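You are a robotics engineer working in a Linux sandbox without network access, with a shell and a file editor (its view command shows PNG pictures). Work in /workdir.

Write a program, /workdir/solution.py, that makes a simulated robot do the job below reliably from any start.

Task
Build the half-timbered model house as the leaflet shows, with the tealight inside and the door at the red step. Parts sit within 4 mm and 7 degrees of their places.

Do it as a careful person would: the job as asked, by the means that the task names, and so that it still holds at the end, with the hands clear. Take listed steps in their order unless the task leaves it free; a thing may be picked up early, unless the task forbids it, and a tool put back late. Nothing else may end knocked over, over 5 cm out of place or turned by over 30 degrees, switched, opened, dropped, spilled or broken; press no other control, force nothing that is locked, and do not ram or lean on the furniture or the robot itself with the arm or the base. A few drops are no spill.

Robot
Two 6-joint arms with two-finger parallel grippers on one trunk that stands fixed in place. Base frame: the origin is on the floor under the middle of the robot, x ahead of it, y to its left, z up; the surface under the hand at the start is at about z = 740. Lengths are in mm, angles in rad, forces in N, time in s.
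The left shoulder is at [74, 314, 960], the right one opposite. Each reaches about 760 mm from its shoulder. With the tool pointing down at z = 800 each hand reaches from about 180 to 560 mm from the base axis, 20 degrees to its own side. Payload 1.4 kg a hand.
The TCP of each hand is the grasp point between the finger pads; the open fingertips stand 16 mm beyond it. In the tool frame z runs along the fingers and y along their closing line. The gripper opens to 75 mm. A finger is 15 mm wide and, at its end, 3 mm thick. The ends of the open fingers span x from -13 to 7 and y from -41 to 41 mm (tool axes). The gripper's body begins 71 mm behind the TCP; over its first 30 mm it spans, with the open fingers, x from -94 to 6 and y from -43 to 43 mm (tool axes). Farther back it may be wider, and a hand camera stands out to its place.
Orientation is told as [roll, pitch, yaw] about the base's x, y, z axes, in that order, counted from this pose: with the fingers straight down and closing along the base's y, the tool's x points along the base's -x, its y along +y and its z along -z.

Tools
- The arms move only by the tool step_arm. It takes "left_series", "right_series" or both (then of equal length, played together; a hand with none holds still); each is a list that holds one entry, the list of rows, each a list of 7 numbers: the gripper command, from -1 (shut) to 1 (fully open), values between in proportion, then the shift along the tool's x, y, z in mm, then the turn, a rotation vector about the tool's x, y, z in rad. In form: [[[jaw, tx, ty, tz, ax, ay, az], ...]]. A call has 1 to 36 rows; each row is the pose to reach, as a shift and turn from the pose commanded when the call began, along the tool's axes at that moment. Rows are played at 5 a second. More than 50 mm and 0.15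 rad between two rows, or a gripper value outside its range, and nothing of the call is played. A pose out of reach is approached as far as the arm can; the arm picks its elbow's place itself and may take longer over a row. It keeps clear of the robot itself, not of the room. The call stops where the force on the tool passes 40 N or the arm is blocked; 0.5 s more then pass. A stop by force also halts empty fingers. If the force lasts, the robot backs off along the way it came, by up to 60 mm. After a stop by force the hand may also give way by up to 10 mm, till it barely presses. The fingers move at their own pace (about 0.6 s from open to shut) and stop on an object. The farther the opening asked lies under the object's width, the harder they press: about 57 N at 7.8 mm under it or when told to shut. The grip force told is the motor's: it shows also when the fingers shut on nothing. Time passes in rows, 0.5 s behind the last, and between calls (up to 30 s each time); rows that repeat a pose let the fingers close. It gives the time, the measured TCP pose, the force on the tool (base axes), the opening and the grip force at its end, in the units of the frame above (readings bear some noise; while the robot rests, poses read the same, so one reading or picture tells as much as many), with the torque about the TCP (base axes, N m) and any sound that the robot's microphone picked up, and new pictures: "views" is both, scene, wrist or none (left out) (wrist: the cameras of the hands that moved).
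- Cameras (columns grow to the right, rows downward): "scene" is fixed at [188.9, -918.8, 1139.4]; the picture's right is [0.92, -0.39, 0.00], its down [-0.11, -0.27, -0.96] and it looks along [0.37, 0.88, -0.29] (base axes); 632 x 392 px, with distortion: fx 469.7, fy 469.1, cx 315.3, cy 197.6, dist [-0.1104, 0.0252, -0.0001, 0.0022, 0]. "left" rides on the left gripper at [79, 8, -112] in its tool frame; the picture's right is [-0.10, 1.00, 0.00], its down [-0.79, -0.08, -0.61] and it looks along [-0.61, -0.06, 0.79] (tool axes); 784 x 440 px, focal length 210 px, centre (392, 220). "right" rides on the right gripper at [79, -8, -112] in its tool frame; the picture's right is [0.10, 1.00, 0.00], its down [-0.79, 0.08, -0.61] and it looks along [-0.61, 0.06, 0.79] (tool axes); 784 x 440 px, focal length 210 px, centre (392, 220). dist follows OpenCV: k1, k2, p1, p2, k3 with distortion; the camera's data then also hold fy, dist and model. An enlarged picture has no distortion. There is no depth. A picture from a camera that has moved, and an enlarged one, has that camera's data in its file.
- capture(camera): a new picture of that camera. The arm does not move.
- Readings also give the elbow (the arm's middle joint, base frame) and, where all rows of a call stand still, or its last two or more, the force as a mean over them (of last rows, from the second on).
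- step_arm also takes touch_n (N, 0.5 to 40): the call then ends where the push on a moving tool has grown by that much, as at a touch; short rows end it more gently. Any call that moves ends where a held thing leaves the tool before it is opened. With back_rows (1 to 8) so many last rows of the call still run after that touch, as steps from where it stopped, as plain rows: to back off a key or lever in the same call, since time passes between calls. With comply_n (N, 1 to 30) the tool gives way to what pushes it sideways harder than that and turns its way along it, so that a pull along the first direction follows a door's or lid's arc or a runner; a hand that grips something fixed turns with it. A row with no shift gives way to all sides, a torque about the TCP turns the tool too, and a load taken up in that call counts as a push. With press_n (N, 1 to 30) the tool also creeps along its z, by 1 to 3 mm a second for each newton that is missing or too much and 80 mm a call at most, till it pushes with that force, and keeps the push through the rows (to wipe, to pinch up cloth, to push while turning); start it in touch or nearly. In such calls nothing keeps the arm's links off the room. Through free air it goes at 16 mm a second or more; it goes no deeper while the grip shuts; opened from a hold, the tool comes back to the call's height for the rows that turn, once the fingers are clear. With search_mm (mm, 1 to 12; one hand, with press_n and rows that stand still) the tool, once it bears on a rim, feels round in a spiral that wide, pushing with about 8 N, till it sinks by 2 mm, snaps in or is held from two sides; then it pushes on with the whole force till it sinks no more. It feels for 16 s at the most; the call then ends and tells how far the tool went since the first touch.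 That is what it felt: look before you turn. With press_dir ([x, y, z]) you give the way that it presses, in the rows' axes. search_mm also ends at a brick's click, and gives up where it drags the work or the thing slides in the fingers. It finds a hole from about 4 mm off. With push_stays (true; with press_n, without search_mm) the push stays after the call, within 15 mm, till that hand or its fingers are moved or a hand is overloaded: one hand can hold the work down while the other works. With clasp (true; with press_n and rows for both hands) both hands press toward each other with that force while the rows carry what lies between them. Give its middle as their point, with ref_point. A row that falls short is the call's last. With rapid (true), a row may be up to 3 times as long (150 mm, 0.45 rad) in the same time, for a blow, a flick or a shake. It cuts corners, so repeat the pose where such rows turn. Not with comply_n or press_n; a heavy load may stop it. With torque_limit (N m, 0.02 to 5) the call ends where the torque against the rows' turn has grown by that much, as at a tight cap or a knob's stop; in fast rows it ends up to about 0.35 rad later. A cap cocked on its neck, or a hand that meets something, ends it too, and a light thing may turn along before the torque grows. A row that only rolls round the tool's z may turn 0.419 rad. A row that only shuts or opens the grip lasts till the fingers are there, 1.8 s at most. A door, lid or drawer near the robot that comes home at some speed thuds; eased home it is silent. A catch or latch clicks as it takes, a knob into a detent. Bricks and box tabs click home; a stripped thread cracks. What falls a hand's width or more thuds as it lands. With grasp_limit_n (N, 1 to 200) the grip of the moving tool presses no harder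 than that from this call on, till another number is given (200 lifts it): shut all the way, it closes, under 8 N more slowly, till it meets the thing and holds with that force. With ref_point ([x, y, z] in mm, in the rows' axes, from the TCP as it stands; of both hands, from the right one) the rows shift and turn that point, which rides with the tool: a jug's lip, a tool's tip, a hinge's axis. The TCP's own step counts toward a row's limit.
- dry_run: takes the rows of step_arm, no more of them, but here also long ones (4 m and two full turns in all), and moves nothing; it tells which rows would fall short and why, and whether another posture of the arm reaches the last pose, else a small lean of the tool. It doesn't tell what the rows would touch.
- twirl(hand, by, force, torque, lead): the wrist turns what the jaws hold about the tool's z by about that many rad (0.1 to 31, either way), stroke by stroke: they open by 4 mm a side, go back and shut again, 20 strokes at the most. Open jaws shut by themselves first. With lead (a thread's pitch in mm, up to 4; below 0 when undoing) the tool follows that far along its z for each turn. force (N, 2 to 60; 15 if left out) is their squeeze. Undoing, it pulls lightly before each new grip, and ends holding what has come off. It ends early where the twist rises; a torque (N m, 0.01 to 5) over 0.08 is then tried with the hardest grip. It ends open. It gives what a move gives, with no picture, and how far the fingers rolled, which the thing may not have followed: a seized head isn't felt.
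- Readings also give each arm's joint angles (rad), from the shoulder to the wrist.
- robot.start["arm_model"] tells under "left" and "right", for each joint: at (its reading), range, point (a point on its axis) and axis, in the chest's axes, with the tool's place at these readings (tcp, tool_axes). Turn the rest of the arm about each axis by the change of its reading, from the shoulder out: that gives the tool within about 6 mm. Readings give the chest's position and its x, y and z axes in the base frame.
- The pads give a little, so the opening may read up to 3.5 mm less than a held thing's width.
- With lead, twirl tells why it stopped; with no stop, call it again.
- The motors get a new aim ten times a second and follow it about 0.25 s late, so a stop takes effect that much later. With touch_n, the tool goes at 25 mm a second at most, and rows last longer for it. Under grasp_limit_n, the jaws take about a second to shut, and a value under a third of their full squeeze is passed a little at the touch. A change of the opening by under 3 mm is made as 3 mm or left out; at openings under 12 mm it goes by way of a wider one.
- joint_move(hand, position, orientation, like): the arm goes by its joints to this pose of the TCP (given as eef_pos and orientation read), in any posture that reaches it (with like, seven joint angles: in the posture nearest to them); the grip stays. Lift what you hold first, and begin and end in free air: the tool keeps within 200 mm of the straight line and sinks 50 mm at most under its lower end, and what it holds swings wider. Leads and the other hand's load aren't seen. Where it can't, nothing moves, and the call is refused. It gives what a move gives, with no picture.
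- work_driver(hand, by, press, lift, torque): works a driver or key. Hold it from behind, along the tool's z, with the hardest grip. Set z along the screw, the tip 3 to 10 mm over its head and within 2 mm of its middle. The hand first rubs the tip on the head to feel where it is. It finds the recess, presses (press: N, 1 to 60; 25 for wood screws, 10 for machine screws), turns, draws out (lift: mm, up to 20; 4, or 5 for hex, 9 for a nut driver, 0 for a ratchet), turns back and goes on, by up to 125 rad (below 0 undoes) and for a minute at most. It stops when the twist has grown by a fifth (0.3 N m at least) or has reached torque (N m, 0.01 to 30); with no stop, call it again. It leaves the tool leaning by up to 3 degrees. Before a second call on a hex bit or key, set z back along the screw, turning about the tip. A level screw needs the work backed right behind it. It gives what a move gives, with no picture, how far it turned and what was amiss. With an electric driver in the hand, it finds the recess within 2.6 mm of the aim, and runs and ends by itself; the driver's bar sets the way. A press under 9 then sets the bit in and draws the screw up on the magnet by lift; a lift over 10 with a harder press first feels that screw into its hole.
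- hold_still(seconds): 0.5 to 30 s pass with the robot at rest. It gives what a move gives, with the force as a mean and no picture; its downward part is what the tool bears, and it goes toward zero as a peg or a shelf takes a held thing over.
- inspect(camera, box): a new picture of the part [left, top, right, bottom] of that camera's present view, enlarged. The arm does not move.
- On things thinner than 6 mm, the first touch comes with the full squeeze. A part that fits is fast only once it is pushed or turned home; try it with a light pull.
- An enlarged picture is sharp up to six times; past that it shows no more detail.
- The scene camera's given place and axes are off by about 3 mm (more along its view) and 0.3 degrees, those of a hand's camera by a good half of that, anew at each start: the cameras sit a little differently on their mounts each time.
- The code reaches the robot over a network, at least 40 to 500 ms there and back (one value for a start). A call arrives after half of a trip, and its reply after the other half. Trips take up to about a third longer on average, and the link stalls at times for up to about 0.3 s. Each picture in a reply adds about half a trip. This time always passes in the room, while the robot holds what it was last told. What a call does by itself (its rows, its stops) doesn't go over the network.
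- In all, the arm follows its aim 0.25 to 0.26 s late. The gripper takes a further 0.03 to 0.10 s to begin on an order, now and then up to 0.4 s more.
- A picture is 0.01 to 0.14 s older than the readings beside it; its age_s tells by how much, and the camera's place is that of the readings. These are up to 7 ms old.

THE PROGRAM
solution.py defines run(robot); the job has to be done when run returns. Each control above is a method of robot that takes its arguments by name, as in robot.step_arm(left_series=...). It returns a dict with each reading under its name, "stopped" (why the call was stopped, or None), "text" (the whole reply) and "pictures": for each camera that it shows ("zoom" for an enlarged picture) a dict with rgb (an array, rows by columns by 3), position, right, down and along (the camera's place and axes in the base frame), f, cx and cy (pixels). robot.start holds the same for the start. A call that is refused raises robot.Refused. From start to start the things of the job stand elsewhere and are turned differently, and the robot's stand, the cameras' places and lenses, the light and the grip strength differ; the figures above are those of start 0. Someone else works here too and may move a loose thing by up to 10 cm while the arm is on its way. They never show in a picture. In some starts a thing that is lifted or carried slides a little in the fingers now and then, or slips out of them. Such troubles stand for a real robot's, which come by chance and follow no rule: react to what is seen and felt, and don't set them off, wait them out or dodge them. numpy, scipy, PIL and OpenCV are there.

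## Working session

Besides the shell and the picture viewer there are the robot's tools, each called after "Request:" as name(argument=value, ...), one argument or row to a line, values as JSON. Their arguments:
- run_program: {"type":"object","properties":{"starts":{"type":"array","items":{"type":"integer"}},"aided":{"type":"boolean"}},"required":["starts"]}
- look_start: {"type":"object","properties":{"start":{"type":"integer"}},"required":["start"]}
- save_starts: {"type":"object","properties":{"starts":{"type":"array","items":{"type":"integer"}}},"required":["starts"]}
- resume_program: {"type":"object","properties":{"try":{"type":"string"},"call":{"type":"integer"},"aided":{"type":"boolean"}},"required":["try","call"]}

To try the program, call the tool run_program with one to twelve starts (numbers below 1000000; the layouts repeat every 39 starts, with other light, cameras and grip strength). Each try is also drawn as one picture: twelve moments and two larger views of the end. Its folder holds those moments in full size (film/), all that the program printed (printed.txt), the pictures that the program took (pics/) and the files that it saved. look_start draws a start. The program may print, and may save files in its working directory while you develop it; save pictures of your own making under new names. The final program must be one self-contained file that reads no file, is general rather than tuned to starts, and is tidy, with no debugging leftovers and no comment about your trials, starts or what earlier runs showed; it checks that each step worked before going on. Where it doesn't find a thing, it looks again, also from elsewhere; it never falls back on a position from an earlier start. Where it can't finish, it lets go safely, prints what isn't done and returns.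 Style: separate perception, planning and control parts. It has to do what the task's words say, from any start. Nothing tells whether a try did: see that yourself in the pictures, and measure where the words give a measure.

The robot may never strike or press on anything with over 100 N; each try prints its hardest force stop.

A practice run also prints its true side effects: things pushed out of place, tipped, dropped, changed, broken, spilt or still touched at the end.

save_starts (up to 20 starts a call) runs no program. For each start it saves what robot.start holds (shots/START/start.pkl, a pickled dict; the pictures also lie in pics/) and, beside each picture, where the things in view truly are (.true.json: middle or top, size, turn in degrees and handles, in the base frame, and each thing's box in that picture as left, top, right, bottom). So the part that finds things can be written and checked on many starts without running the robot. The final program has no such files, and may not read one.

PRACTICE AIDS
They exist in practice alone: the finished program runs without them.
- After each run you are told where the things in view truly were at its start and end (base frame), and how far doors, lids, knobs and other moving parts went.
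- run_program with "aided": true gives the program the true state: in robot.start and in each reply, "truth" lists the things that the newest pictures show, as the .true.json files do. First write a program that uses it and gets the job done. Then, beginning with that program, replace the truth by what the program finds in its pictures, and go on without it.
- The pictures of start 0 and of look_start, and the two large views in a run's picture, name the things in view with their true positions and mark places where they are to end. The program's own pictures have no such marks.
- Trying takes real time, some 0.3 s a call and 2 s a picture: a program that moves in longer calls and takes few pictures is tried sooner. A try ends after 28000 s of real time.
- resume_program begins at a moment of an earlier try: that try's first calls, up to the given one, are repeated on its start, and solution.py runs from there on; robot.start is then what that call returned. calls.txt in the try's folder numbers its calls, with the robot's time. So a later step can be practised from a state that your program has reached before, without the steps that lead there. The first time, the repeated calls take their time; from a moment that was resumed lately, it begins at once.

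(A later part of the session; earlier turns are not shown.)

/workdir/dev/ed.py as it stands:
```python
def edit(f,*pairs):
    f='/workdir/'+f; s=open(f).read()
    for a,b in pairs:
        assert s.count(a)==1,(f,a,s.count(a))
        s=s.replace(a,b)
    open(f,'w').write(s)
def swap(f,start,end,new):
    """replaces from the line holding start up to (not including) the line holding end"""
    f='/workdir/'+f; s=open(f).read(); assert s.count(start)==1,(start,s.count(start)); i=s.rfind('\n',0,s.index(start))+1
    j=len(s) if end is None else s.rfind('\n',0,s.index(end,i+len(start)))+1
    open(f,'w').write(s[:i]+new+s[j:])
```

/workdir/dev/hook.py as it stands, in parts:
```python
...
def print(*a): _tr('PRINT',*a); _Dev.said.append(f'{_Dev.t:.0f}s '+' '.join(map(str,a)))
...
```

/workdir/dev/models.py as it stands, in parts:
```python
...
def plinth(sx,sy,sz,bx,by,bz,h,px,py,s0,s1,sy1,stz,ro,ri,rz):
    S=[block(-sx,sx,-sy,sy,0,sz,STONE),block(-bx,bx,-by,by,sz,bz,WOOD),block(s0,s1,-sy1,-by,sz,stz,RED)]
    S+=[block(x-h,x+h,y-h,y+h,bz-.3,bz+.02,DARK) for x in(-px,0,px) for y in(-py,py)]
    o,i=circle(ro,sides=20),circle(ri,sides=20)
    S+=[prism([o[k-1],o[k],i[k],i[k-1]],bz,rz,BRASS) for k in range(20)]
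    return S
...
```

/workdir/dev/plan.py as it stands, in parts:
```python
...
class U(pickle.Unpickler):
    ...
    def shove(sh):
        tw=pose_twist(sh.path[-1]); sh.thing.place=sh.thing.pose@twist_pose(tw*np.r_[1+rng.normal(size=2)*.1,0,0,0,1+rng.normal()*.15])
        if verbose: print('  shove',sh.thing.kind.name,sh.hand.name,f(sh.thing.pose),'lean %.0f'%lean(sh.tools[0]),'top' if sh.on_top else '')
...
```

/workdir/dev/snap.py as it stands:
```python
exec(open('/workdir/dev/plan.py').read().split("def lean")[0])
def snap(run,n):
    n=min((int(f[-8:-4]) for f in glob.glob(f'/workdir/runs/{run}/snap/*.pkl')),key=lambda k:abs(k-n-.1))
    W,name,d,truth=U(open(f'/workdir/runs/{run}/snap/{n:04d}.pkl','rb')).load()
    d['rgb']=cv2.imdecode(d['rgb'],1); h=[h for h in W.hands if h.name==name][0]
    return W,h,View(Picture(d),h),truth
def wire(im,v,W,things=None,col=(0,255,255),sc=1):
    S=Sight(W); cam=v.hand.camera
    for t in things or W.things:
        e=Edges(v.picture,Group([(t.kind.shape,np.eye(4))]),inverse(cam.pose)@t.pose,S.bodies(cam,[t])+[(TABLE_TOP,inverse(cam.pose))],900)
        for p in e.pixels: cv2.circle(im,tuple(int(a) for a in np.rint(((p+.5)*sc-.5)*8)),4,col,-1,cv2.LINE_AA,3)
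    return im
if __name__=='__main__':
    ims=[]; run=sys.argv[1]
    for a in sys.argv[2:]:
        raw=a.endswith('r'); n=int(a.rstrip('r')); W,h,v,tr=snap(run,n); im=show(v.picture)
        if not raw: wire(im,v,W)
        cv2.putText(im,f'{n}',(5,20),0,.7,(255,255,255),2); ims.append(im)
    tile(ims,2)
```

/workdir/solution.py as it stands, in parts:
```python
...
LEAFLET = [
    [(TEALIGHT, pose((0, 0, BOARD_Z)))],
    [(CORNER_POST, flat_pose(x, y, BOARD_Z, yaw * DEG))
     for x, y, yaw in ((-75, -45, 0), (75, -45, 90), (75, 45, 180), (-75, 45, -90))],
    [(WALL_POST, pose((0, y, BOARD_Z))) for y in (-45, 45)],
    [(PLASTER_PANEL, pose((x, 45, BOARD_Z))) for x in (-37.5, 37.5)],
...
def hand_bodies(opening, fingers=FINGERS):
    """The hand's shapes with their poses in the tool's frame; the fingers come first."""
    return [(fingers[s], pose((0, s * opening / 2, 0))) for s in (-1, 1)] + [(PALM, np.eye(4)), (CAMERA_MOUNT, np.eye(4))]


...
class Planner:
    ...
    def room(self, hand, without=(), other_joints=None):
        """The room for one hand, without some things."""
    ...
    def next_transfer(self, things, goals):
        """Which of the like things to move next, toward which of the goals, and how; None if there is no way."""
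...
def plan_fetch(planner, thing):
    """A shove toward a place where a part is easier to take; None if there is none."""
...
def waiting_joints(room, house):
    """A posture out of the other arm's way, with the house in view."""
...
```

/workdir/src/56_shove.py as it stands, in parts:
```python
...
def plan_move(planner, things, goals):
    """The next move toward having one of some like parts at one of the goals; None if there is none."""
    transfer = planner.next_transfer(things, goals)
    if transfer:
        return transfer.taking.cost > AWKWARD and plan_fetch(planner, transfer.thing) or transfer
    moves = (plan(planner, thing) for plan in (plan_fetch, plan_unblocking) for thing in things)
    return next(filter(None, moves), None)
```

```bash
cd /workdir && cat src/56_shove.py src/57_site.py
```

```text
# ======================================================================
# Planning: shoving a thing over the table with the shut fingertips
# ======================================================================

SHOVE_LENGTHS = (40.0, 85.0)
SHOVE_SHARES = np.linspace(0, 1, 7)
SHOVE_GAP = 4.0  # from the fingertips to the wall before they push
YAW_STEPS = 48
TIPS = np.vstack([finger.outline[finger.outline[:, 2] > -35][::2, :3] for finger in FINGERS.values()])
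SHOVE_TURNS = np.array([rot_y(-lean * DEG) @ rot_x(tilt * DEG) @ rot_z(roll * DEG) @ FINGERS_DOWN
                        for lean in (*range(-10, 41, 10), 46, 51, 55, 58, 61) for tilt in (-20, 0, 20)
                        for roll in (-90, -70, -45, 0, 45, 70, 90)])
SHOVE_REACH = 735.0
AWKWARD = 7.0  # a taking that costs more is worth a shove first
LANE = Shape([block(-40, 220, -90, 90, -10, 100, HAND)])  # the room that a leaning hand needs before a part


def reach_to(spots):
    """How far positions, given as complex numbers, lie from the nearer arm."""
    return np.minimum(*(np.abs(spots - complex(*arm_base(side)[:2])) for side in (-1, 1)))


class Shoves:
    """Where each shove takes a kind of thing, in its own frame: positions as complex numbers, and yaws."""

    def __init__(self, kind):
        radius = 0.85 * np.linalg.norm(kind.hull.high[:2])  # at which the table's friction acts
        rows = [(*shove, length * np.clip(radius / 45, 0.55, 1)) for shove in kind.shoves for length in SHOVE_LENGTHS]
        self.points, self.headings, self.walls, self.highest, self.lengths = (np.array(column, float) for column in zip(*rows))
        self.contacts = contacts = self.points[:, 0] + 1j * self.points[:, 1]
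        ways = np.exp(1j * self.headings)
        spins = (contacts.conj() * ways).imag / radius ** 2 + 1e-9
        self.yaws = np.outer(spins * self.lengths / np.abs(ways + 1j * spins * contacts), SHOVE_SHARES)
        self.spots = (ways / (1j * spins))[:, None] * (np.exp(1j * self.yaws) - 1)

    def path(self, number):
        spots = self.spots[number]
        return pose(np.c_[spots.real, spots.imag, 0 * SHOVE_SHARES], rot_z(self.yaws[number]))


shoves_for = functools.cache(Shoves)


class Shove:
    """One hand's shove. The thing's path and the tool's poses are given in the thing's first frame."""

    def __init__(self, hand, thing, number, tools, tip, approach, retreat):
        self.hand, self.thing, self.contact = hand, thing, number // len(SHOVE_LENGTHS)
        self.path, self.tools, self.tip = shoves_for(thing.kind).path(number), tools, tip
        self.approach, self.retreat = approach, retreat


def shove_tools(hand, thing, number):
    """For each turn of the tool: its poses along a shove, the same drawn back from the wall, and its touching point."""
    shoves = shoves_for(thing.kind)
    path = thing.pose @ shoves.path(number)
    contacts = apply(path, shoves.points[number])
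    ways = path[:, :3, :3] @ rot_z(shoves.headings[number])[:, 0]
    outward = contacts[0] - arm_base(hand.side)
    turns = rot_z(np.arctan2(outward[1], outward[0])) @ SHOVE_TURNS
    points = TIPS @ np.swapaxes(turns, 1, 2)
    lowest = points[..., 2].min(1)
    ahead = np.where(points[..., 2] < lowest[:, None] + shoves.walls[number], points @ ways[0], -np.inf)
    touching = ahead > ahead.max(1, keepdims=True) - 1
    touch = (points * touching[..., None]).sum(1) / touching.sum(1)[:, None]
    low = touch[:, 2] - lowest < shoves.highest[number]
    tools = pose(contacts[:, None] - np.c_[touch[:, :2], lowest][low], turns[low])
    return tools, shifted(tools, 1.5 * UP - SHOVE_GAP * ways[:, None]), np.einsum("ni,nij->nj", touch[low], turns[low])


def rough_shove_costs(room, tools):
    costs = np.maximum(station_costs(room, tools[0], UP, 0), station_costs(room, tools[-1], UP, 0))
    return costs + 1.5 * (1 + tools[0, :, 2, 2]) / (1 - np.cos(45 * DEG))


def hand_for_shove(rooms, thing, number):
    """The best way to carry out a shove; None if neither hand can."""
    options = []
    for room in (each for each in rooms if (each.hand, number // len(SHOVE_LENGTHS)) not in thing.futile):
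        tools, apart, tips = shove_tools(room.hand, thing, number)
        costs = rough_shove_costs(room, tools)
        options += [(costs[k], room, tools[:, k], apart[:, k], tips[k]) for k in np.flatnonzero(np.isfinite(costs))]
    for _, room, tools, apart, tip in sorted(options, key=lambda option: option[0])[:12]:
        if min(clearance(hand_bodies(0), tools, room.bodies), room.floor_clearance(hand_bodies(0)[2:], tools)) > 5:
            places = thing.pose @ shoves_for(thing.kind).path(number)
            legs = [empty_leg(room, Body(thing.kind.hull, places[k]), apart[k], [(0.0, 0.0)]) for k in (0, -1)]
            if np.isfinite(legs[0].cost + legs[1].cost):
                return Shove(room.hand, thing, number, inverse(thing.pose) @ np.r_[apart[:1], tools[1:]], tip, *legs)
    return None


class Leeway:
    """How much room a kind of thing has on the table, at each position and yaw."""

    def __init__(self, free, kind):
        corners = cv2.convexHull(np.float32(kind.hull.corners[:, :2]))[:, 0] @ (1, 1j)
        rim = np.concatenate([np.linspace(a, b, int(abs(b - a) / 16) + 2) for a, b in zip(corners, np.roll(corners, 1))])
        size, maps = int(np.abs(rim).max() / CELL) + 1, []
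        for yaw in np.arange(YAW_STEPS) * 2 * np.pi / YAW_STEPS:
            cells, kernel = np.round(rim * np.exp(1j * yaw) / CELL) + size * (1 + 1j), np.zeros((2 * size + 1,) * 2, np.uint8)
            kernel[cells.real.astype(int), cells.imag.astype(int)] = 1
            maps.append(cv2.erode(np.uint8(np.minimum(free, 255)), kernel))
        self.maps = np.array(maps)

    def at(self, spots, yaws):
        cells = cells_of(np.stack([spots.real, spots.imag], -1))
        steps = np.rint(yaws * YAW_STEPS / (2 * np.pi)).astype(int) % YAW_STEPS
        return self.maps[steps, cells[..., 0], cells[..., 1]].astype(float)


class Outcomes:
    """Places to which a few shoves bring a thing, each with its effort and the shoves that lead there."""

    def __init__(self, thing, leeway, firsts, rounds, region):
        shoves, self.thing = shoves_for(thing.kind), thing
        spots, yaws = np.array([complex(*thing.pose[:2, 3])]), np.array([yaw_of(thing.pose)])
        efforts, self.routes = np.zeros(1), np.full((1, rounds), -1)
        least_gap, frontier = min(leeway.at(spots, yaws)[0] - 3, 15), np.zeros(1, int)
        for step in range(rounds):
            parents, numbers = (grid.ravel() for grid in np.meshgrid(frontier, firsts if step == 0 else range(len(shoves.spots))))
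            new_spots = spots[parents, None] + np.exp(1j * yaws[parents, None]) * shoves.spots[numbers, 2::2]
            new_yaws = yaws[parents, None] + shoves.yaws[numbers, 2::2]
            gaps = leeway.at(new_spots, new_yaws).min(1)
            new_efforts = efforts[parents] + 0.5 + shoves.lengths[numbers] / 400 + np.maximum(30 - gaps, 0) / 40
            touched = reach_to(spots[parents] + np.exp(1j * yaws[parents]) * shoves.contacts[numbers])
            new_efforts += np.maximum(touched - SHOVE_REACH + 30, 0) / 40
            good = np.flatnonzero((gaps >= least_gap) & region(new_spots[:, -1]) & ((touched < SHOVE_REACH) | (step == 0)))
            good = good[np.argsort(new_efforts[good])]
            known, routes = len(spots), self.routes[parents[good]]
            routes[:, step] = numbers[good]
            spots, yaws, efforts = np.r_[spots, new_spots[good, -1]], np.r_[yaws, new_yaws[good, -1]], np.r_[efforts, new_efforts[good]]
            keys = np.round(spots / 16) + 100 * np.round(yaws % (2 * np.pi) / (8 * DEG))
            kept = np.sort(np.unique(keys, return_index=True)[1])
            spots, yaws, efforts, self.routes = spots[kept], yaws[kept], efforts[kept], np.r_[self.routes, routes][kept]
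            frontier = np.random.default_rng(0).permutation(np.arange(known, len(kept)))[:1200]
        self.places = pose(np.c_[spots.real, spots.imag, np.full(len(spots), thing.pose[2, 3])], rot_z(yaws))
        self.efforts, self.gaps, self.reaches = efforts, leeway.at(spots, yaws), reach_to(spots)

    def sweep(self, number):
        """The poses through which the thing passes on the way to one of the places."""
        places = [self.thing.pose]
        for shove in self.routes[number][self.routes[number] >= 0]:
            places += list(places[-1] @ shoves_for(self.thing.kind).path(shove)[2::2])
        return np.array(places)


def possible_shoves(rooms, thing):
    return {number: shove for number in range(len(shoves_for(thing.kind).spots))
            if (shove := hand_for_shove(rooms, thing, number))}


def plan_fetch(planner, thing):
    """A shove toward a place where a part is easier to take; None if there is none."""
    if thing.support is not None or thing.pose[2, 2] < 0.99 or not thing.kind.shoves:
        return None
    kind, rooms = thing.kind, [planner.room(hand, [thing]) for hand in planner.world.hands]
    shoves, farthest = possible_shoves(rooms, thing), max(reach_to(complex(*thing.pose[:2, 3])), 620) + 0.3 * kind.hull.radius
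    leeway = Leeway(planner.free_table(planner.standing([thing]), 0), kind)
    outcomes = Outcomes(thing, leeway, np.array(list(shoves), int), 4,
                        lambda spots: (spots.real > 230) & (reach_to(spots) < farthest))
    totals = outcomes.efforts + np.maximum(outcomes.reaches - 600, 0) / 60 + 0.7 * (outcomes.routes[:, 0] >= 0)
    tried = np.unique(np.r_[0, np.argsort(totals)[:60], np.argsort(totals - planner.rng.gumbel(size=len(totals)))[:90]])

    def takings(number):
        return [Takings(room, kind, outcomes.places[number], 0.0) for room in rooms]

    options = sorted(((totals[k], takings(k), k) for k in tried),
                     key=lambda option: option[0] + min(each.costs.min() for each in option[1]))
    _, best = min((total + min(15, *(each.least_cost() for each in ways)), k)
                  for rank, (total, ways, k) in enumerate(options) if rank < 20 or k == 0)
    return shoves.get(outcomes.routes[best, 0])


def plan_unblocking(planner, thing):
    """A move that takes a loose part out from between an arm and a part that it can't get at; None if there is none."""
    spot = thing.pose[:3, 3]
    home = min((arm_base(hand.side) - spot for hand in planner.world.hands), key=np.linalg.norm)
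    lane = Body(LANE, flat_pose(*spot[:2], TABLE_Z, np.arctan2(home[1], home[0])))
    loose = [each for each in planner.loose_parts()
             if each is not thing and clearance([(each.kind.hull, np.eye(4))], each.pose[None], [lane]) < 0]
    for each in sorted(loose, key=lambda each: gap(each.pose, thing.pose)[0]):
        if move := planner.clearing(each, [lane]) or plan_fetch(planner, each):
            return move
    return None


def plan_move(planner, things, goals):
    """The next move toward having one of some like parts at one of the goals; None if there is none."""
    transfer = planner.next_transfer(things, goals)
    if transfer:
        return transfer.taking.cost > AWKWARD and plan_fetch(planner, transfer.thing) or transfer
    moves = (plan(planner, thing) for plan in (plan_fetch, plan_unblocking) for thing in things)
    return next(filter(None, moves), None)
# ======================================================================
# Planning: where the house is built, and where the cameras look from
# ======================================================================

HOUSE_ROOM = Shape([block(-115, 115, -90, 90, 0, 245, WOOD)])
DEMANDING = (PLASTER_PANEL, BRICK_PANEL, WINDOW_PANEL, DOOR_PANEL, FRAME, GABLE, RIDGE, ROOF)
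CLEARING_COST = 3.0


@functools.cache
def seat_tools(kind):
    """For each seat of a kind: the grips with which the hand clears the house, and their tool poses over the seat."""
    grips, bodies, out = grips_for(kind), [], []
    for step in LEAFLET:
        bodies += [Body(each.hull, place) for each, place in step]
        for seat in (place for each, place in step if each is kind):
            others = [body for body in bodies if body.place is not seat]
            ways = [(number, seat @ turn @ grips.tools[number]) for turn in kind.turns for number in np.flatnonzero(grips.usual)]
            numbers, tools = zip(*(way for way in ways
                                   if clearance(hand_bodies(grips.widths[way[0]] + 11), way[1][None], others) > 3))
            out.append((np.array(numbers), shifted(np.array(tools), seat[:3, 2] * (45 if kind is ROOF else free_height(kind.depth)))))
    return out


def site_costs(planner, sites):
    """How hard the house would be to build with the plinth at each site."""
    total = np.zeros(len(sites))
    for kind in DEMANDING:
        things = [thing for thing in planner.world.things if thing.kind is kind and thing.known]
        grips = grips_for(kind)
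        over_table = apply(grips.tools, HAND_CORNERS)[..., 2].min(1) + kind.stand > 6
        anew = np.where(over_table, grips.costs + 2 * REGRASP_COST, np.inf)
        costs = np.full((len(sites), len(seat_tools(kind)), len(things)), 25.0)
        for hand, takings in zip(planner.world.hands, zip(*map(planner.takings, things))):
            rests = things[0].support is None or any(np.isfinite(each.costs).any() for each in takings)
            taking = np.array([np.minimum(each.costs, anew if rests else np.inf) for each in takings])
            for seat, (numbers, tools) in enumerate(seat_tools(kind)):
                setting = posture_costs(hand, sites[:, None] @ tools, 0.03)
                costs[:, seat] = np.minimum(costs[:, seat], (1.5 * setting[:, None] + taking[:, numbers]).min(-1))
        total += [matrix[linear_sum_assignment(matrix)].sum() for matrix in costs]
    return total


def best_sites(planner, plinth, shoves, without):
    """Some of the sites that shoves lead to, the best first: each with its cost, its first shove and the way there."""
    leeway = Leeway(planner.free_table(planner.standing([plinth] + without), 25), PLINTH)
    outcomes = Outcomes(plinth, leeway, np.array(list(shoves), int), 7,
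                        lambda spots: (spots.real < max(450, plinth.pose[0, 3] + 20)) & (np.abs(spots.imag - 30) < 220))
    efforts = outcomes.efforts + np.maximum(45 - outcomes.gaps, 0) / 12
    luck = np.random.default_rng(0).gumbel(size=len(efforts))
    tried = np.r_[0, np.argsort(0.7 * efforts + np.abs(outcomes.places[:, 0, 3] - 310) / 25 - luck)[:250]]
    totals = efforts[tried] + site_costs(planner, outcomes.places[tried]) - 1.0 * (tried == 0)
    return [(totals[k], shoves.get(outcomes.routes[tried[k], 0]), outcomes.sweep(tried[k])) for k in np.argsort(totals)[:40]]


def plan_site(planner, plinth):
    """The next step toward a site where the arms reach the whole house: a shove, a transfer that clears the way, or None."""
    shoves = possible_shoves([planner.room(hand, [plinth]) for hand in planner.world.hands], plinth)
    cost, shove, sweep = best_sites(planner, plinth, shoves, [])[0]
    loose = planner.loose_parts()
    options = []
    for free_cost, _, way in best_sites(planner, plinth, shoves, loose):
        in_the_way = [thing for thing in loose
                      if clearance([(PLINTH.hull, np.eye(4))], way[1:], [Body(thing.kind.hull, thing.pose)]) < NEAR] if len(way) > 1 else []
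        if in_the_way:
            options.append((free_cost + CLEARING_COST * len(in_the_way), in_the_way, way))
    for free_cost, in_the_way, way in sorted(options, key=lambda option: option[0])[:3]:
        kept_free = [Body(PLINTH.hull, place) for place in way] + [Body(HOUSE_ROOM, way[-1])]
        transfer = free_cost < cost and planner.clearing(in_the_way[0], kept_free)
        if transfer:
            return transfer, way[-1]
    return shove, sweep[-1]


def viewpoint(room, cover, target, distance, elevation, rng, penalty):
    """Joint angles from which the hand's camera has a view of a point; the penalty judges joints and camera places."""
    hand, count = room.hand, 5000
    distances = distance * rng.uniform(0.8, 1.3, count)
    elevations = np.clip(elevation + rng.normal(0, 0.2, count), 0.25, 1.5)
    aside = rng.uniform((-0.6, 0.3), (0.6, 0.55), (count, 2))  # of the point in the picture, away from the fingers
    toward = rot_z(rng.uniform(-np.pi, np.pi, count)) @ rot_y(np.pi / 2 + elevations)
    turns = toward @ rot_z(np.pi / 2 + rng.normal(0, 0.7, count)) @ rot_y(aside[:, 0]) @ rot_x(-aside[:, 1])
    cameras = target - toward[:, :, 2] * distances[:, None]
    q = joints_for(pose(cameras, turns) @ inverse(hand.camera.place), hand.side)
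    costs = 3 * np.log(distances / distance) ** 2 + 3 * (elevations - elevation) ** 2 + 0.3 * (q[:, 4] - np.pi / 2) ** 2
    near = joint_room(q) > 0.2
    q, costs = q[near], costs[near]
    costs += np.linalg.norm((q - hand.joints) * JOINT_WEIGHTS, axis=1) / 1500 + penalty(q, cameras[near])
    best = np.argsort(costs)[:250]
    best = best[room.headroom(q[best], cover) > 25] if len(best) else best
    return q[best[0]] if len(best) else None


def waiting_joints(room, house, rng):
    """A posture out of the other arm's way, with the house in view."""
    side = room.hand.side

    def in_the_way(q, _):
        points, _, tools = chain(q, side)
        spots = np.concatenate([points[:, 2:5], apply(tools, HAND_CORNERS), tools[:, None, :3, 3]], 1)
        return np.maximum(300 + side * spots[..., 1].T, 0).max(0) / 30 + np.maximum(tools[:, 0, 3] - 380, 0) / 100

    return viewpoint(room, cover_of(hand_bodies(FULL_OPENING)), apply(house, (0, 0, 125)), 450, 30 * DEG, rng, in_the_way)


def watching_joints(room, spot, face, rng):
    """A posture with a view of a spot along a given line; None if the present one will do, or there is none."""
    hand = room.hand

    def askew(_, cameras):
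        return 8 * np.maximum(0.55 - np.abs(unit(spot - cameras) @ face), 0)

    across, down, along = apply(inverse(hand.camera.pose), spot)
    if askew(None, hand.camera.pose[:3, 3]) < 1.6 and abs(across) < 1.5 * along and 0.1 * along < -down < 0.9 * along:
        return None
    return viewpoint(room, cover_of(hand_bodies(FULL_OPENING)), spot, 420, 30 * DEG, rng, askew)
```

```bash
cd /workdir && cat dev/plan.py dev/all.sh dev/state.py dev/hook.py; ls cache | wc -l
```

```text
exec(open('/workdir/dev/surv.py').read().split("if __name__")[0])
KINDS={k.name:k for k in globals().values() if isinstance(k,Kind)}
class P(pickle.Pickler):
    def persistent_id(s,o): return o.name if isinstance(o,Kind) else '#'+o.__name__ if isinstance(o,type) and o.__module__==Kind.__module__ else None
class U(pickle.Unpickler):
    def persistent_load(s,n): return globals()[n[1:]] if n[0]=='#' else KINDS[n]
def world(s):
    f=f'/workdir/cache/w{s}.pkl'
    if not os.path.exists(f):
        W,V=load(s); S,out=survey(W,V); G=Ground(S,V); G.outlooks=None; P(open(f,'wb')).dump((W,G))
    W,G=U(open(f,"rb")).load()
    for t in W.things: t.__dict__.pop("built",0); t.seat=None; t.futile=set()
    return W,G
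def lean(T): return np.arccos(-T[2,2])/DEG
def dry(s,verbose=True):
    W,G=world(s); PL=Planner(W); PL.ground=G; plinth=W.things[0]; t0=time.time()
    for h in W.hands: PL.waiting[h]=np.array([-.8,0,1.4,1.4,1.57,0])
    f=lambda p:'(%d,%d,%d)'%(p[0,3],p[1,3],yaw_of(p)/DEG); p0=plinth.pose; rng=np.random.default_rng(s); acts=''
    def shove(sh):
        tw=pose_twist(sh.path[-1]); sh.thing.place=sh.thing.pose@twist_pose(tw*np.r_[1+rng.normal(size=2)*.1,0,0,0,1+rng.normal()*.15])
        if verbose: print('  shove',sh.thing.kind.name,sh.hand.name,f(sh.thing.pose),'lean %.0f'%lean(sh.tools[0]),'top' if sh.on_top else '')
    for _ in range(14):
        mv,site=plan_site(PL,plinth)
        if verbose: print('site',f(site),f'{time.time()-t0:.1f}')
        if mv is None: break
        if isinstance(mv,Shove): shove(mv); acts+=mv.hand.name[0]
        else: mv.thing.place=mv.setting.goal.place; acts+='['+mv.thing.kind.name[:2]+']'
    txt=f'{s}: {f(p0)}->{f(plinth.pose)} {acts} {time.time()-t0:.0f}s |'
    for h in W.hands:
        q=waiting_joints(PL.room(h),plinth.pose); PL.waiting[h]=q; W.take_readings(h,q,75)
        if verbose: print(q,h.pose[:3,3],h.camera.pose[:3,3])
    bad=0
    for step in LEAFLET:
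        for kind in dict.fromkeys(k for k,_ in step):
            goals=[Goal(plinth,pl,kind.depth,True) for k,pl in step if k is kind]
            for tries in range(3*len(goals)+3):
                things=[t for t in W.things if t.kind is kind and not t.built]
                if not things or not goals: break
                t1=time.time(); tr=PL.next_transfer(things,goals); thing=tr and tr.thing
                if tr is None or tr.taking.cost>5:
                    sh=next(filter(None,(plan_fetch(PL,t) for t in (things if tr is None else [thing]))),None)
                    if sh: shove(sh); txt+=f" {kind.name[:2]}-{'top' if sh.on_top else 'shove'}"; continue
                if tr is None:
                    if verbose:
                        P(open(f'/tmp/fail{s}.pkl','wb')).dump((W,G,[PL.waiting[h] for h in W.hands],W.things.index(things[0]),goals[0].place))
                        for t in things:
                            for tk in PL.takings(t):
                                ok=np.flatnonzero(np.isfinite(tk.costs)); good=[k for k in ok[:80] if np.isfinite(tk.check(k).cost)]
                                print('  FAIL',kind.name,f(t.pose),tk.room.hand.name,'rough',len(ok),'approach',sum(np.isfinite(x.approach.cost) for x in tk.checked.values()),'good',[(int(k),round(tk.costs[k],1)) for k in good][:6],end=' ')
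                                for g in goals:
                                    S=Settings(tk.room,kind,g); ok=np.argwhere(np.isfinite(S.costs))[:80]; good=[int(k) for u,k in ok if np.isfinite(S.check(u,k).cost)]
                                    print('set',len(ok),sum(np.isfinite(x.entry.cost) for x in S.checked.values()),good[:8],end=' ')
                                print()
                    txt+=f' **{kind.name} {[f(t.pose) for t in things]}**'; bad+=1
                    for t,g in zip(things,goals): t.support,t.place,t.seat=plinth,g.place,g
                    break
                tk,st=tr.taking,tr.setting; h=tk.hand
                a=joints_for(shifted(thing.pose@tk.station,tk.approach.corners[-1]),h.side)
                r1,d1=PL.room(h).route(h.joints,a,cover_of(hand_bodies(tk.approach.opening)),rng)
                b=joints_for(shifted(thing.pose@tk.station,tk.lift.corners[-1]),h.side); c=joints_for(shifted(st.goal.pose@tk.grip,st.entry.corners[-1]),h.side)
                r2,d2=PL.room(h,[thing]).route(b,c,cover_of(hand_bodies(tk.width)+[(kind.hull,inverse(tk.grip))]),rng)
                slack=gap(tk.grip,tk.station)[1]/DEG
                if verbose: print(f'{kind.name:14s}{h.name:6s}{f(thing.pose):18s}-> {f(st.goal.pose):18s} cost {tk.cost:.1f}+{st.cost:.1f} lean {lean(thing.pose@tk.station):.0f}/{lean(st.goal.pose@tk.grip):.0f} slack {slack:.0f} routes {len(r1)},{len(r2)} dip {d1:.0f},{d2:.0f} {time.time()-t1:.1f}s', '' if st.goal.final else 'REST')
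                txt+=f" {kind.name[:2]}{'' if st.goal.final else '>'}{h.name[0].upper()}{tr.cost:.0f}"+(f'~{slack:.0f}' if slack>1 else '')+(f'!{max(d1,d2):.0f}' if max(d1,d2)>3 else '')
                thing.support,thing.place=st.goal.support,st.goal.place
                W.take_readings(h,joints_for(shifted(st.goal.pose@tk.grip,st.retreat.corners[-1]),h.side),75)
                if st.goal.final: thing.seat=st.goal; goals=[g for g in goals if gap(g.place,st.goal.place)[0]>1]
    print(txt,f'{time.time()-t0:.0f}s',flush=True)
if __name__=='__main__':
    for s in sys.argv[1:]: s=="-" or dry(int(s),len(sys.argv)==2)
#!/bin/bash
# dev/all.sh N...: planning dry runs, only the notable items
cd /workdir; a=(); b=(); i=0; for s in "$@"; do ((i++%2)) && b+=($s) || a+=($s); done
(python3 dev/plan.py ${a[@]} - > /tmp/pa.txt 2>&1 & python3 dev/plan.py ${b[@]} - > /tmp/pb.txt 2>&1; wait)
cat /tmp/pa.txt /tmp/pb.txt | sort -n | sed -E 's/ [a-z]{2}[LR][0-3]( |$)/ /g;s/ [a-z]{2}[LR][0-3]( |$)/ /g;s/ [a-z]{2}[LR][0-3]( |$)/ /g;s/ [0-9.]+s \|/ |/' | cut -c1-220
exec(open('/workdir/dev/snap.py').read().split("if __name__")[0])
def state(d,n=None):
    """planner as it was before the step at call n (None: the last)"""
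    fs=sorted(glob.glob(f'/workdir/{d}/state/*.pkl')); f=fs[-1] if n is None else f'/workdir/{d}/state/{n:04d}.pkl'
    W,_,waiting,arms,cams=U(open(f,'rb')).load(); G=U(open(f'/workdir/{d}/world.pkl','rb')).load()[1]
    PL=Planner(W); PL.ground=G; PL.waiting=waiting; return W,PL
def fp(p): return '(%.0f,%.0f,%.0f y%.0f)'%(*p[:3,3],yaw_of(p)/DEG)
def why(PL,t,goals):
    for tk in PL.takings(t):
        ok=np.flatnonzero(np.isfinite(tk.costs)); good=[k for k in ok[:80] if np.isfinite(tk.check(k).cost)]
        print(t.kind.name,fp(t.pose),tk.room.hand.name,'rough',len(ok),'approach',sum(np.isfinite(x.approach.cost) for x in tk.checked.values()),'good',[(int(k),round(tk.costs[k],1)) for k in good][:8])
        for g in goals:
            S=Settings(tk.room,t.kind,g); ok=np.argwhere(np.isfinite(S.costs))[:80]; good=[(int(k),round(S.costs[u,k],1)) for u,k in ok if np.isfinite(S.check(u,k).cost)]
            print('   set',fp(g.pose),'rough',len(ok),'entry',sum(np.isfinite(x.entry.cost) for x in S.checked.values()),good[:8])
def goals_of(W,kind): return [Goal(W.things[0],pl,kind.depth,True) for st in LEAFLET for k,pl in st if k is kind]
# ---------------- development only: logging ----------------
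import pickle as _pickle, time as _time, traceback as _tb, os as _os, builtins as _bi
class _P(_pickle.Pickler):
    def persistent_id(s,o): return o.name if isinstance(o,Kind) else '#'+o.__name__ if isinstance(o,type) and o.__module__==Kind.__module__ else None
class _Dev: t=0.0; n=0; pics=0; calls=[]; builder=None; out=None; snap=True; truth=None; said=[]
def _tr(*a):
    _Dev.out.write(f'{_Dev.t:6.1f} c{_Dev.n:<4d}'+' '.join(str(x) for x in a)+'\n'); _Dev.out.flush()
def print(*a): _tr('PRINT',*a); _Dev.said.append(f'{_Dev.t:.0f}s '+' '.join(map(str,a)))
def _v(x,d=1): return '['+' '.join(f'{a:.{d}f}' for a in x)+']'
def _tw(T): t=pose_twist(T); return _v(t[:3])+_v(t[3:]/DEG)
def _f(p): return '(%.0f,%.0f,%.0f y%.0f)'%(*p[:3,3],yaw_of(p)/DEG)
class _Proxy:
    def __init__(s,r): s._r=r; s.start=r.start; s.Refused=r.Refused
    def __getattr__(s,name):
        def call(**k):
            try: r=getattr(s._r,name)(**k)
            except s.Refused as e: _tr('REFUSED',name,e); raise
            _Dev.n+=1; _Dev.t=r.get('time_s',_Dev.t)
            if r.get('truth'): _Dev.truth=r['truth']
            if r.get('stopped'): _tr('STOPPED',r['stopped'])
            snd=[l for l in r.get('text','').split('\n') if 'sound' in l.lower() or 'heard' in l.lower()]
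            if snd: _tr('SOUND',snd)
            if name=='inspect': _Dev.last=r['pictures']['zoom']
            _Dev.calls.append(dict(n=_Dev.n,name=name,args=k,reply={a:b for a,b in r.items() if a!='pictures'}))
            return r
        return call
def _wrap(cls,name,before=None,after=None):
    f=getattr(cls,name)
    def g(*a,**k):
        if before: before(*a,**k)
        r=f(*a,**k)
        if after: after(r,*a,**k)
        return r
    setattr(cls,name,g)
def _snap(v,c,box):
    _Dev.pics+=1
    if _Dev.snap:
        _os.makedirs('snap',exist_ok=True); d=dict(_Dev.last); d['rgb']=cv2.imencode('.png',d['rgb'],[cv2.IMWRITE_PNG_COMPRESSION,1])[1]
        with open(f'snap/{_Dev.n:04d}.pkl','wb') as f: _P(f).dump((c.world,c.hand.name,d,_Dev.truth))
    _tr('  view',c.hand.name,f'zoom {v.picture.f/210:.1f}')
_wrap(Camera,'view',after=_snap)
_wrap(Arm,'send',after=lambda r,a,*x,**k:_Dev.calls[-1].update(side=a.hand.name,command=joints_for(a.command,a.hand.side),read=a.hand.read_joints,true=a.hand.joints,sag=a.support))
def _fit(fit,s,v,t,cov=None):
    if _Dev.job.planner.ground is not None:
        _tr(f'    fit {t.kind.name} q{fit.quality:.2f} n{fit.count}',_tw(inverse(t.pose)@v.hand.camera.pose@fit.place),'' if cov is None else 'wide')
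_wrap(Sight,'fit',after=_fit)
_wrap(Arm,'settle',after=lambda r,a,tool,point=(0,0,0),*x,**k:_tr('  settle miss',_v(apply(a.hand.pose,point)-apply(tool,point)),_v(rot_log(a.hand.pose[:3,:3]@tool[:3,:3].T)/DEG),'sag',_v(a.support)))
def _pressed(r,a,tools,force,point=(0,0,0)):
    rep=_Dev.calls[-1]['reply']; _Dev.calls[-1]['press']=force
    if not _Dev.job.crew.held(a.hand): _tr('  push',_v(force[-1]),'miss',_v(apply(a.hand.pose,point)-apply(tools[-1],point)),_v(rot_log(a.hand.pose[:3,:3]@tools[-1][:3,:3].T)/DEG,0),'F',rep[a.hand.name+'_force'])
_wrap(Arm,'press',after=_pressed)
_wrap(Insertion,'lower',after=lambda r,i,h,f=0:_tr('  press',len(h),f'to {h[-1]:.1f} f{f}',_tw(i.offset),'aim',_v(i.aside[:2]),_v(i.trim[:2]),'w',i.arm.hand.opening))
_wrap(Arm,'set_jaw',after=lambda r,a,o,**k:_tr('  jaw',f'{o:.0f} ->',a.hand.opening,'grip',_Dev.calls[-1]['reply'].get(a.hand.name+'_grasp_force')))
_wrap(Arm,'glide',after=lambda r,a,*t,**k:_tr('  glide miss',_v(a.hand.pose[:3,3]-t[-1][:3,3]),'w',a.hand.opening))
_wrap(Arm,'travel',after=lambda r,a,c,*x,**k:_tr('  travel',a.hand.name,len(c),_v(a.hand.pose[:3,3],0),'w',a.hand.opening))
_wrap(Room,'route',after=lambda r,*a:r[1]>0 and _tr('  ROUTE DIP %.0f'%r[1]))
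_wrap(Job,'__init__',after=lambda r,b,robot:setattr(_Dev,'job',b))
def _dump(name):
    j=_Dev.job; g=j.planner.ground; o,g.outlooks=g.outlooks,None
    with open(name,'wb') as f: _P(f).dump((j.world,g))
    g.outlooks=o
def _surveyed(r,b):
    _tr('SURVEY',*[t.kind.name[:6]+_f(t.pose) for t in b.world.things if t.support is None]); _dump('world.pkl')
_wrap(Lookout,'survey',after=_surveyed)
_wrap(Lookout,'search',before=lambda l,t,*a:_tr('SEARCH',t.kind.name,_f(t.pose)),after=lambda r,l,t,*a:_tr('FOUND',t.kind.name,_f(t.pose),'up',_v(t.pose[2,:3])))
def _sh(b,s): _Dev.meant=s.thing.pose@s.path[-1]; _tr('SHOVE',s.thing.kind.name,s.hand.name,_f(s.thing.pose),'->',_f(_Dev.meant),f'lean {np.arccos(-s.tools[0][2,2])/DEG:.0f}')
_wrap(Builder,'shove',before=_sh,after=lambda r,b,s:_tr('SHOVED',_f(s.thing.pose),'off',_v((s.thing.pose-_Dev.meant)[:2,3],0),'%.0f'%(yaw_of(inverse(_Dev.meant)@s.thing.pose)/DEG)))
_wrap(Builder,'take',before=lambda b,t,k:_tr('TAKE',t.kind.name,k.hand.name,_f(t.pose),f'cost {k.cost:.1f} lean {np.arccos(-(t.pose@k.station)[2,2])/DEG:.0f} slack {gap(k.grip,k.station)[1]/DEG:.0f}','grip',_v(apply(k.grip,(0,0,PAD))),f'cpu {_time.process_time():.0f}'))
_wrap(Builder,'set_down',before=lambda b,t,s:_tr('SET',t.kind.name,_f(s.goal.pose),f'cost {s.cost:.1f} lean {np.arccos(-(s.goal.pose@inverse(t.place))[2,2])/DEG:.0f}','' if s.goal.final else 'REST'),after=lambda r,b,t,s:_tr('DONE',t.kind.name,_tw(inverse(s.goal.pose)@t.pose)))
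_wrap(Lookout,'sight_work',after=lambda r,b,h,t,g,*a:_tr('  work',_tw(inverse(b.world.seat_pose(t.kind,g))@t.pose),'seat',_v((inverse(g.pose)@b.world.seat_pose(t.kind,g))[:2,3]),'sd',_v(np.sqrt(np.diag(b.world.doubt(t,g.support)))*[1,1,1,57,57,57],2)))
def _state(j,*a):
    """the state before each move, for resume_program"""
    _os.makedirs('state',exist_ok=True); g=j.planner.ground; g.outlooks=None
    arms={h.name:{k:v for k,v in vars(a).items() if k not in('robot','world','hand')} for h,a in j.crew.arms.items()}
    cams={h.name:(c.mount,c.full.f,c.full.centre,c.full.size) for h,c in j.crew.cameras.items()}
    with open(f'state/{_Dev.n:04d}.pkl','wb') as f: _P(f).dump((j.world,None if _Dev.ground_saved else g,j.planner.waiting,arms,cams))
    _Dev.ground_saved=True
_Dev.ground_saved=False
_wrap(Job,'attempt',before=_state)
_run=run
def run(robot):
    _Dev.out=open('trace.txt','w')
    try: _run(_Proxy(robot))
    except Exception: _tr(_tb.format_exc()); _Dev.said.append(_tb.format_exc()[-400:])
    finally:
        _pickle.dump(_Dev.calls,open('calls.pkl','wb'))
        _tr('END'); _bi.print(f'built {sum(t.built for t in _Dev.job.world.things)} t {_Dev.t:.0f} pics {_Dev.pics} cpu {_time.process_time():.0f}',' | '.join(_Dev.said).replace('Setback: the ','')[-330:])
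39
```

```bash
cd /workdir && python3 - <<'E'
exec(open('dev/ed.py').read())
edit('dev/plan.py',("t.seat=None; t.futile=set()","t.seat=None; t.futile=set(); t.haunts=[]; t.fumbles=0"),
(",'top' if sh.on_top else '')",")"),
("waiting_joints(PL.room(h),plinth.pose)","waiting_joints(PL.room(h),plinth.pose,rng)"),
("range(3*len(goals)+3)","range(3*len(goals)+12)"),
("""tr=PL.next_transfer(things,goals); thing=tr and tr.thing
                if tr is None or tr.taking.cost>5:
                    sh=next(filter(None,(plan_fetch(PL,t) for t in (things if tr is None else [thing]))),None)
                    if sh: shove(sh); txt+=f" {kind.name[:2]}-{'top' if sh.on_top else 'shove'}"; continue
                if tr is None:
""","""tr=plan_move(PL,things,goals); thing=tr and tr.thing
                if isinstance(tr,Shove): shove(tr); txt+=f" {thing.kind.name[:2]}-s"; continue
                if tr is None or tries==3*len(LEAFLET[0])+10+3*(len(step)-1):
"""),
("hand_bodies(tk.width)+[(kind.hull,","hand_bodies(tk.width)+[(thing.kind.hull,"),
("""print(f'{kind.name:14s}{h.name""","""print(f'{thing.kind.name:14s}{h.name"""),
("""txt+=f" {kind.name[:2]}{'' if""","""txt+=f" {thing.kind.name[:2]}{'' if"""))
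edit('dev/plan.py',("tries==3*len(LEAFLET[0])+10+3*(len(step)-1)","tries==3*len([k for k,_ in step if k is kind])+11"))
E
./build.sh dev/hook.py; cp solution.py /tmp/sol_new.py; cat dev/new.py build.sh; time dev/all.sh 26 31 32 4 35 19 16 10
```

```text
import os; os.environ['OPENBLAS_NUM_THREADS']='1'
import sys,pickle,glob,time,json
import numpy as np; np.set_printoptions(suppress=True,linewidth=180,precision=2)
for f in sorted(glob.glob('/workdir/src/*.py')): exec(compile(open(f).read(),f,'exec'))
def show(pic,sc=1):
    im=cv2.resize(pic.rgb[...,::-1],None,fx=sc,fy=sc,interpolation=cv2.INTER_CUBIC); return (255*(im/255.)**0.7).astype(np.uint8)
def draw(im,e,sc=1):
    if e is None: return im
    for p,k in zip(e.pixels,getattr(e,'match',np.ones(len(e.pixels)))):
        cv2.circle(im,tuple(int(v) for v in np.rint(((p+.5)*sc-.5)*8)),5,(0,255,0) if k>.5 else (255,0,255),-1,cv2.LINE_AA,3)
    return im
def tile(ims,cols,out='v/m.png',sc=1):
    h=max(i.shape[0] for i in ims); w=max(i.shape[1] for i in ims)
    M=np.zeros((-(-len(ims)//cols)*h,cols*w,3),np.uint8)
    for k,i in enumerate(ims): M[k//cols*h:k//cols*h+i.shape[0],k%cols*w:k%cols*w+i.shape[1]]=i
    cv2.imwrite('/workdir/'+out,M if sc==1 else cv2.resize(M,None,fx=sc,fy=sc,interpolation=cv2.INTER_AREA))
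cv2.setNumThreads(1)
#!/bin/bash
# ./build.sh [extra dev files...]  -> solution.py
cd /workdir; : > solution.py; first=1
for f in src/*.py "$@"; do [ $first = 1 ] || printf '\n\n' >> solution.py; first=0; cat $f >> solution.py; done
python3 -m py_compile solution.py
4: (456,-27,-85)->(320,72,-94) rrl | ro>L4~15 **tealight ['(635,147,-76)']** plL1 gaR6~45 riL4 ro>R4~15 26s
10: (463,-90,-94)->(341,-80,-24) rrlrr | plL1 gaR1 ro-s ro-s ro-s ro-s ro>L7~45!8 41s
16: (377,-117,-164)->(355,-49,164) rr | te>R0 plL1 gaR2 riR6~45 ro>L3!3 23s
19: (315,-31,18)->(320,-32,2) ll | plL1 gaR1 14s
26: (509,-25,-92)->(322,75,-176) [ti][ri]rrrl | ro>L8~45 te-s plL1 brL1~3 brL2~3 roL1!4 49s
31: (461,-16,0)->(388,-39,10) l | te-s te-s ri>R5~30 te-s plL1 gaR1 ro>R1 30s
32: (574,-96,-88)->(320,-61,-90) [ti]rrrrr | ri>R6~45 **tealight ['(763,-45,152)']** plL1 gaR6~30 roR6~45 ro-s roL8~45 51s
35: (431,27,-17)->(359,25,-6) l | plL1 gaR4~15 ro-s ro-s ro-s **roof half ['(712,329,-126)']** chR6~30 27s
real	2m31.308s
user	4m17.682s
sys	0m2.142s
```

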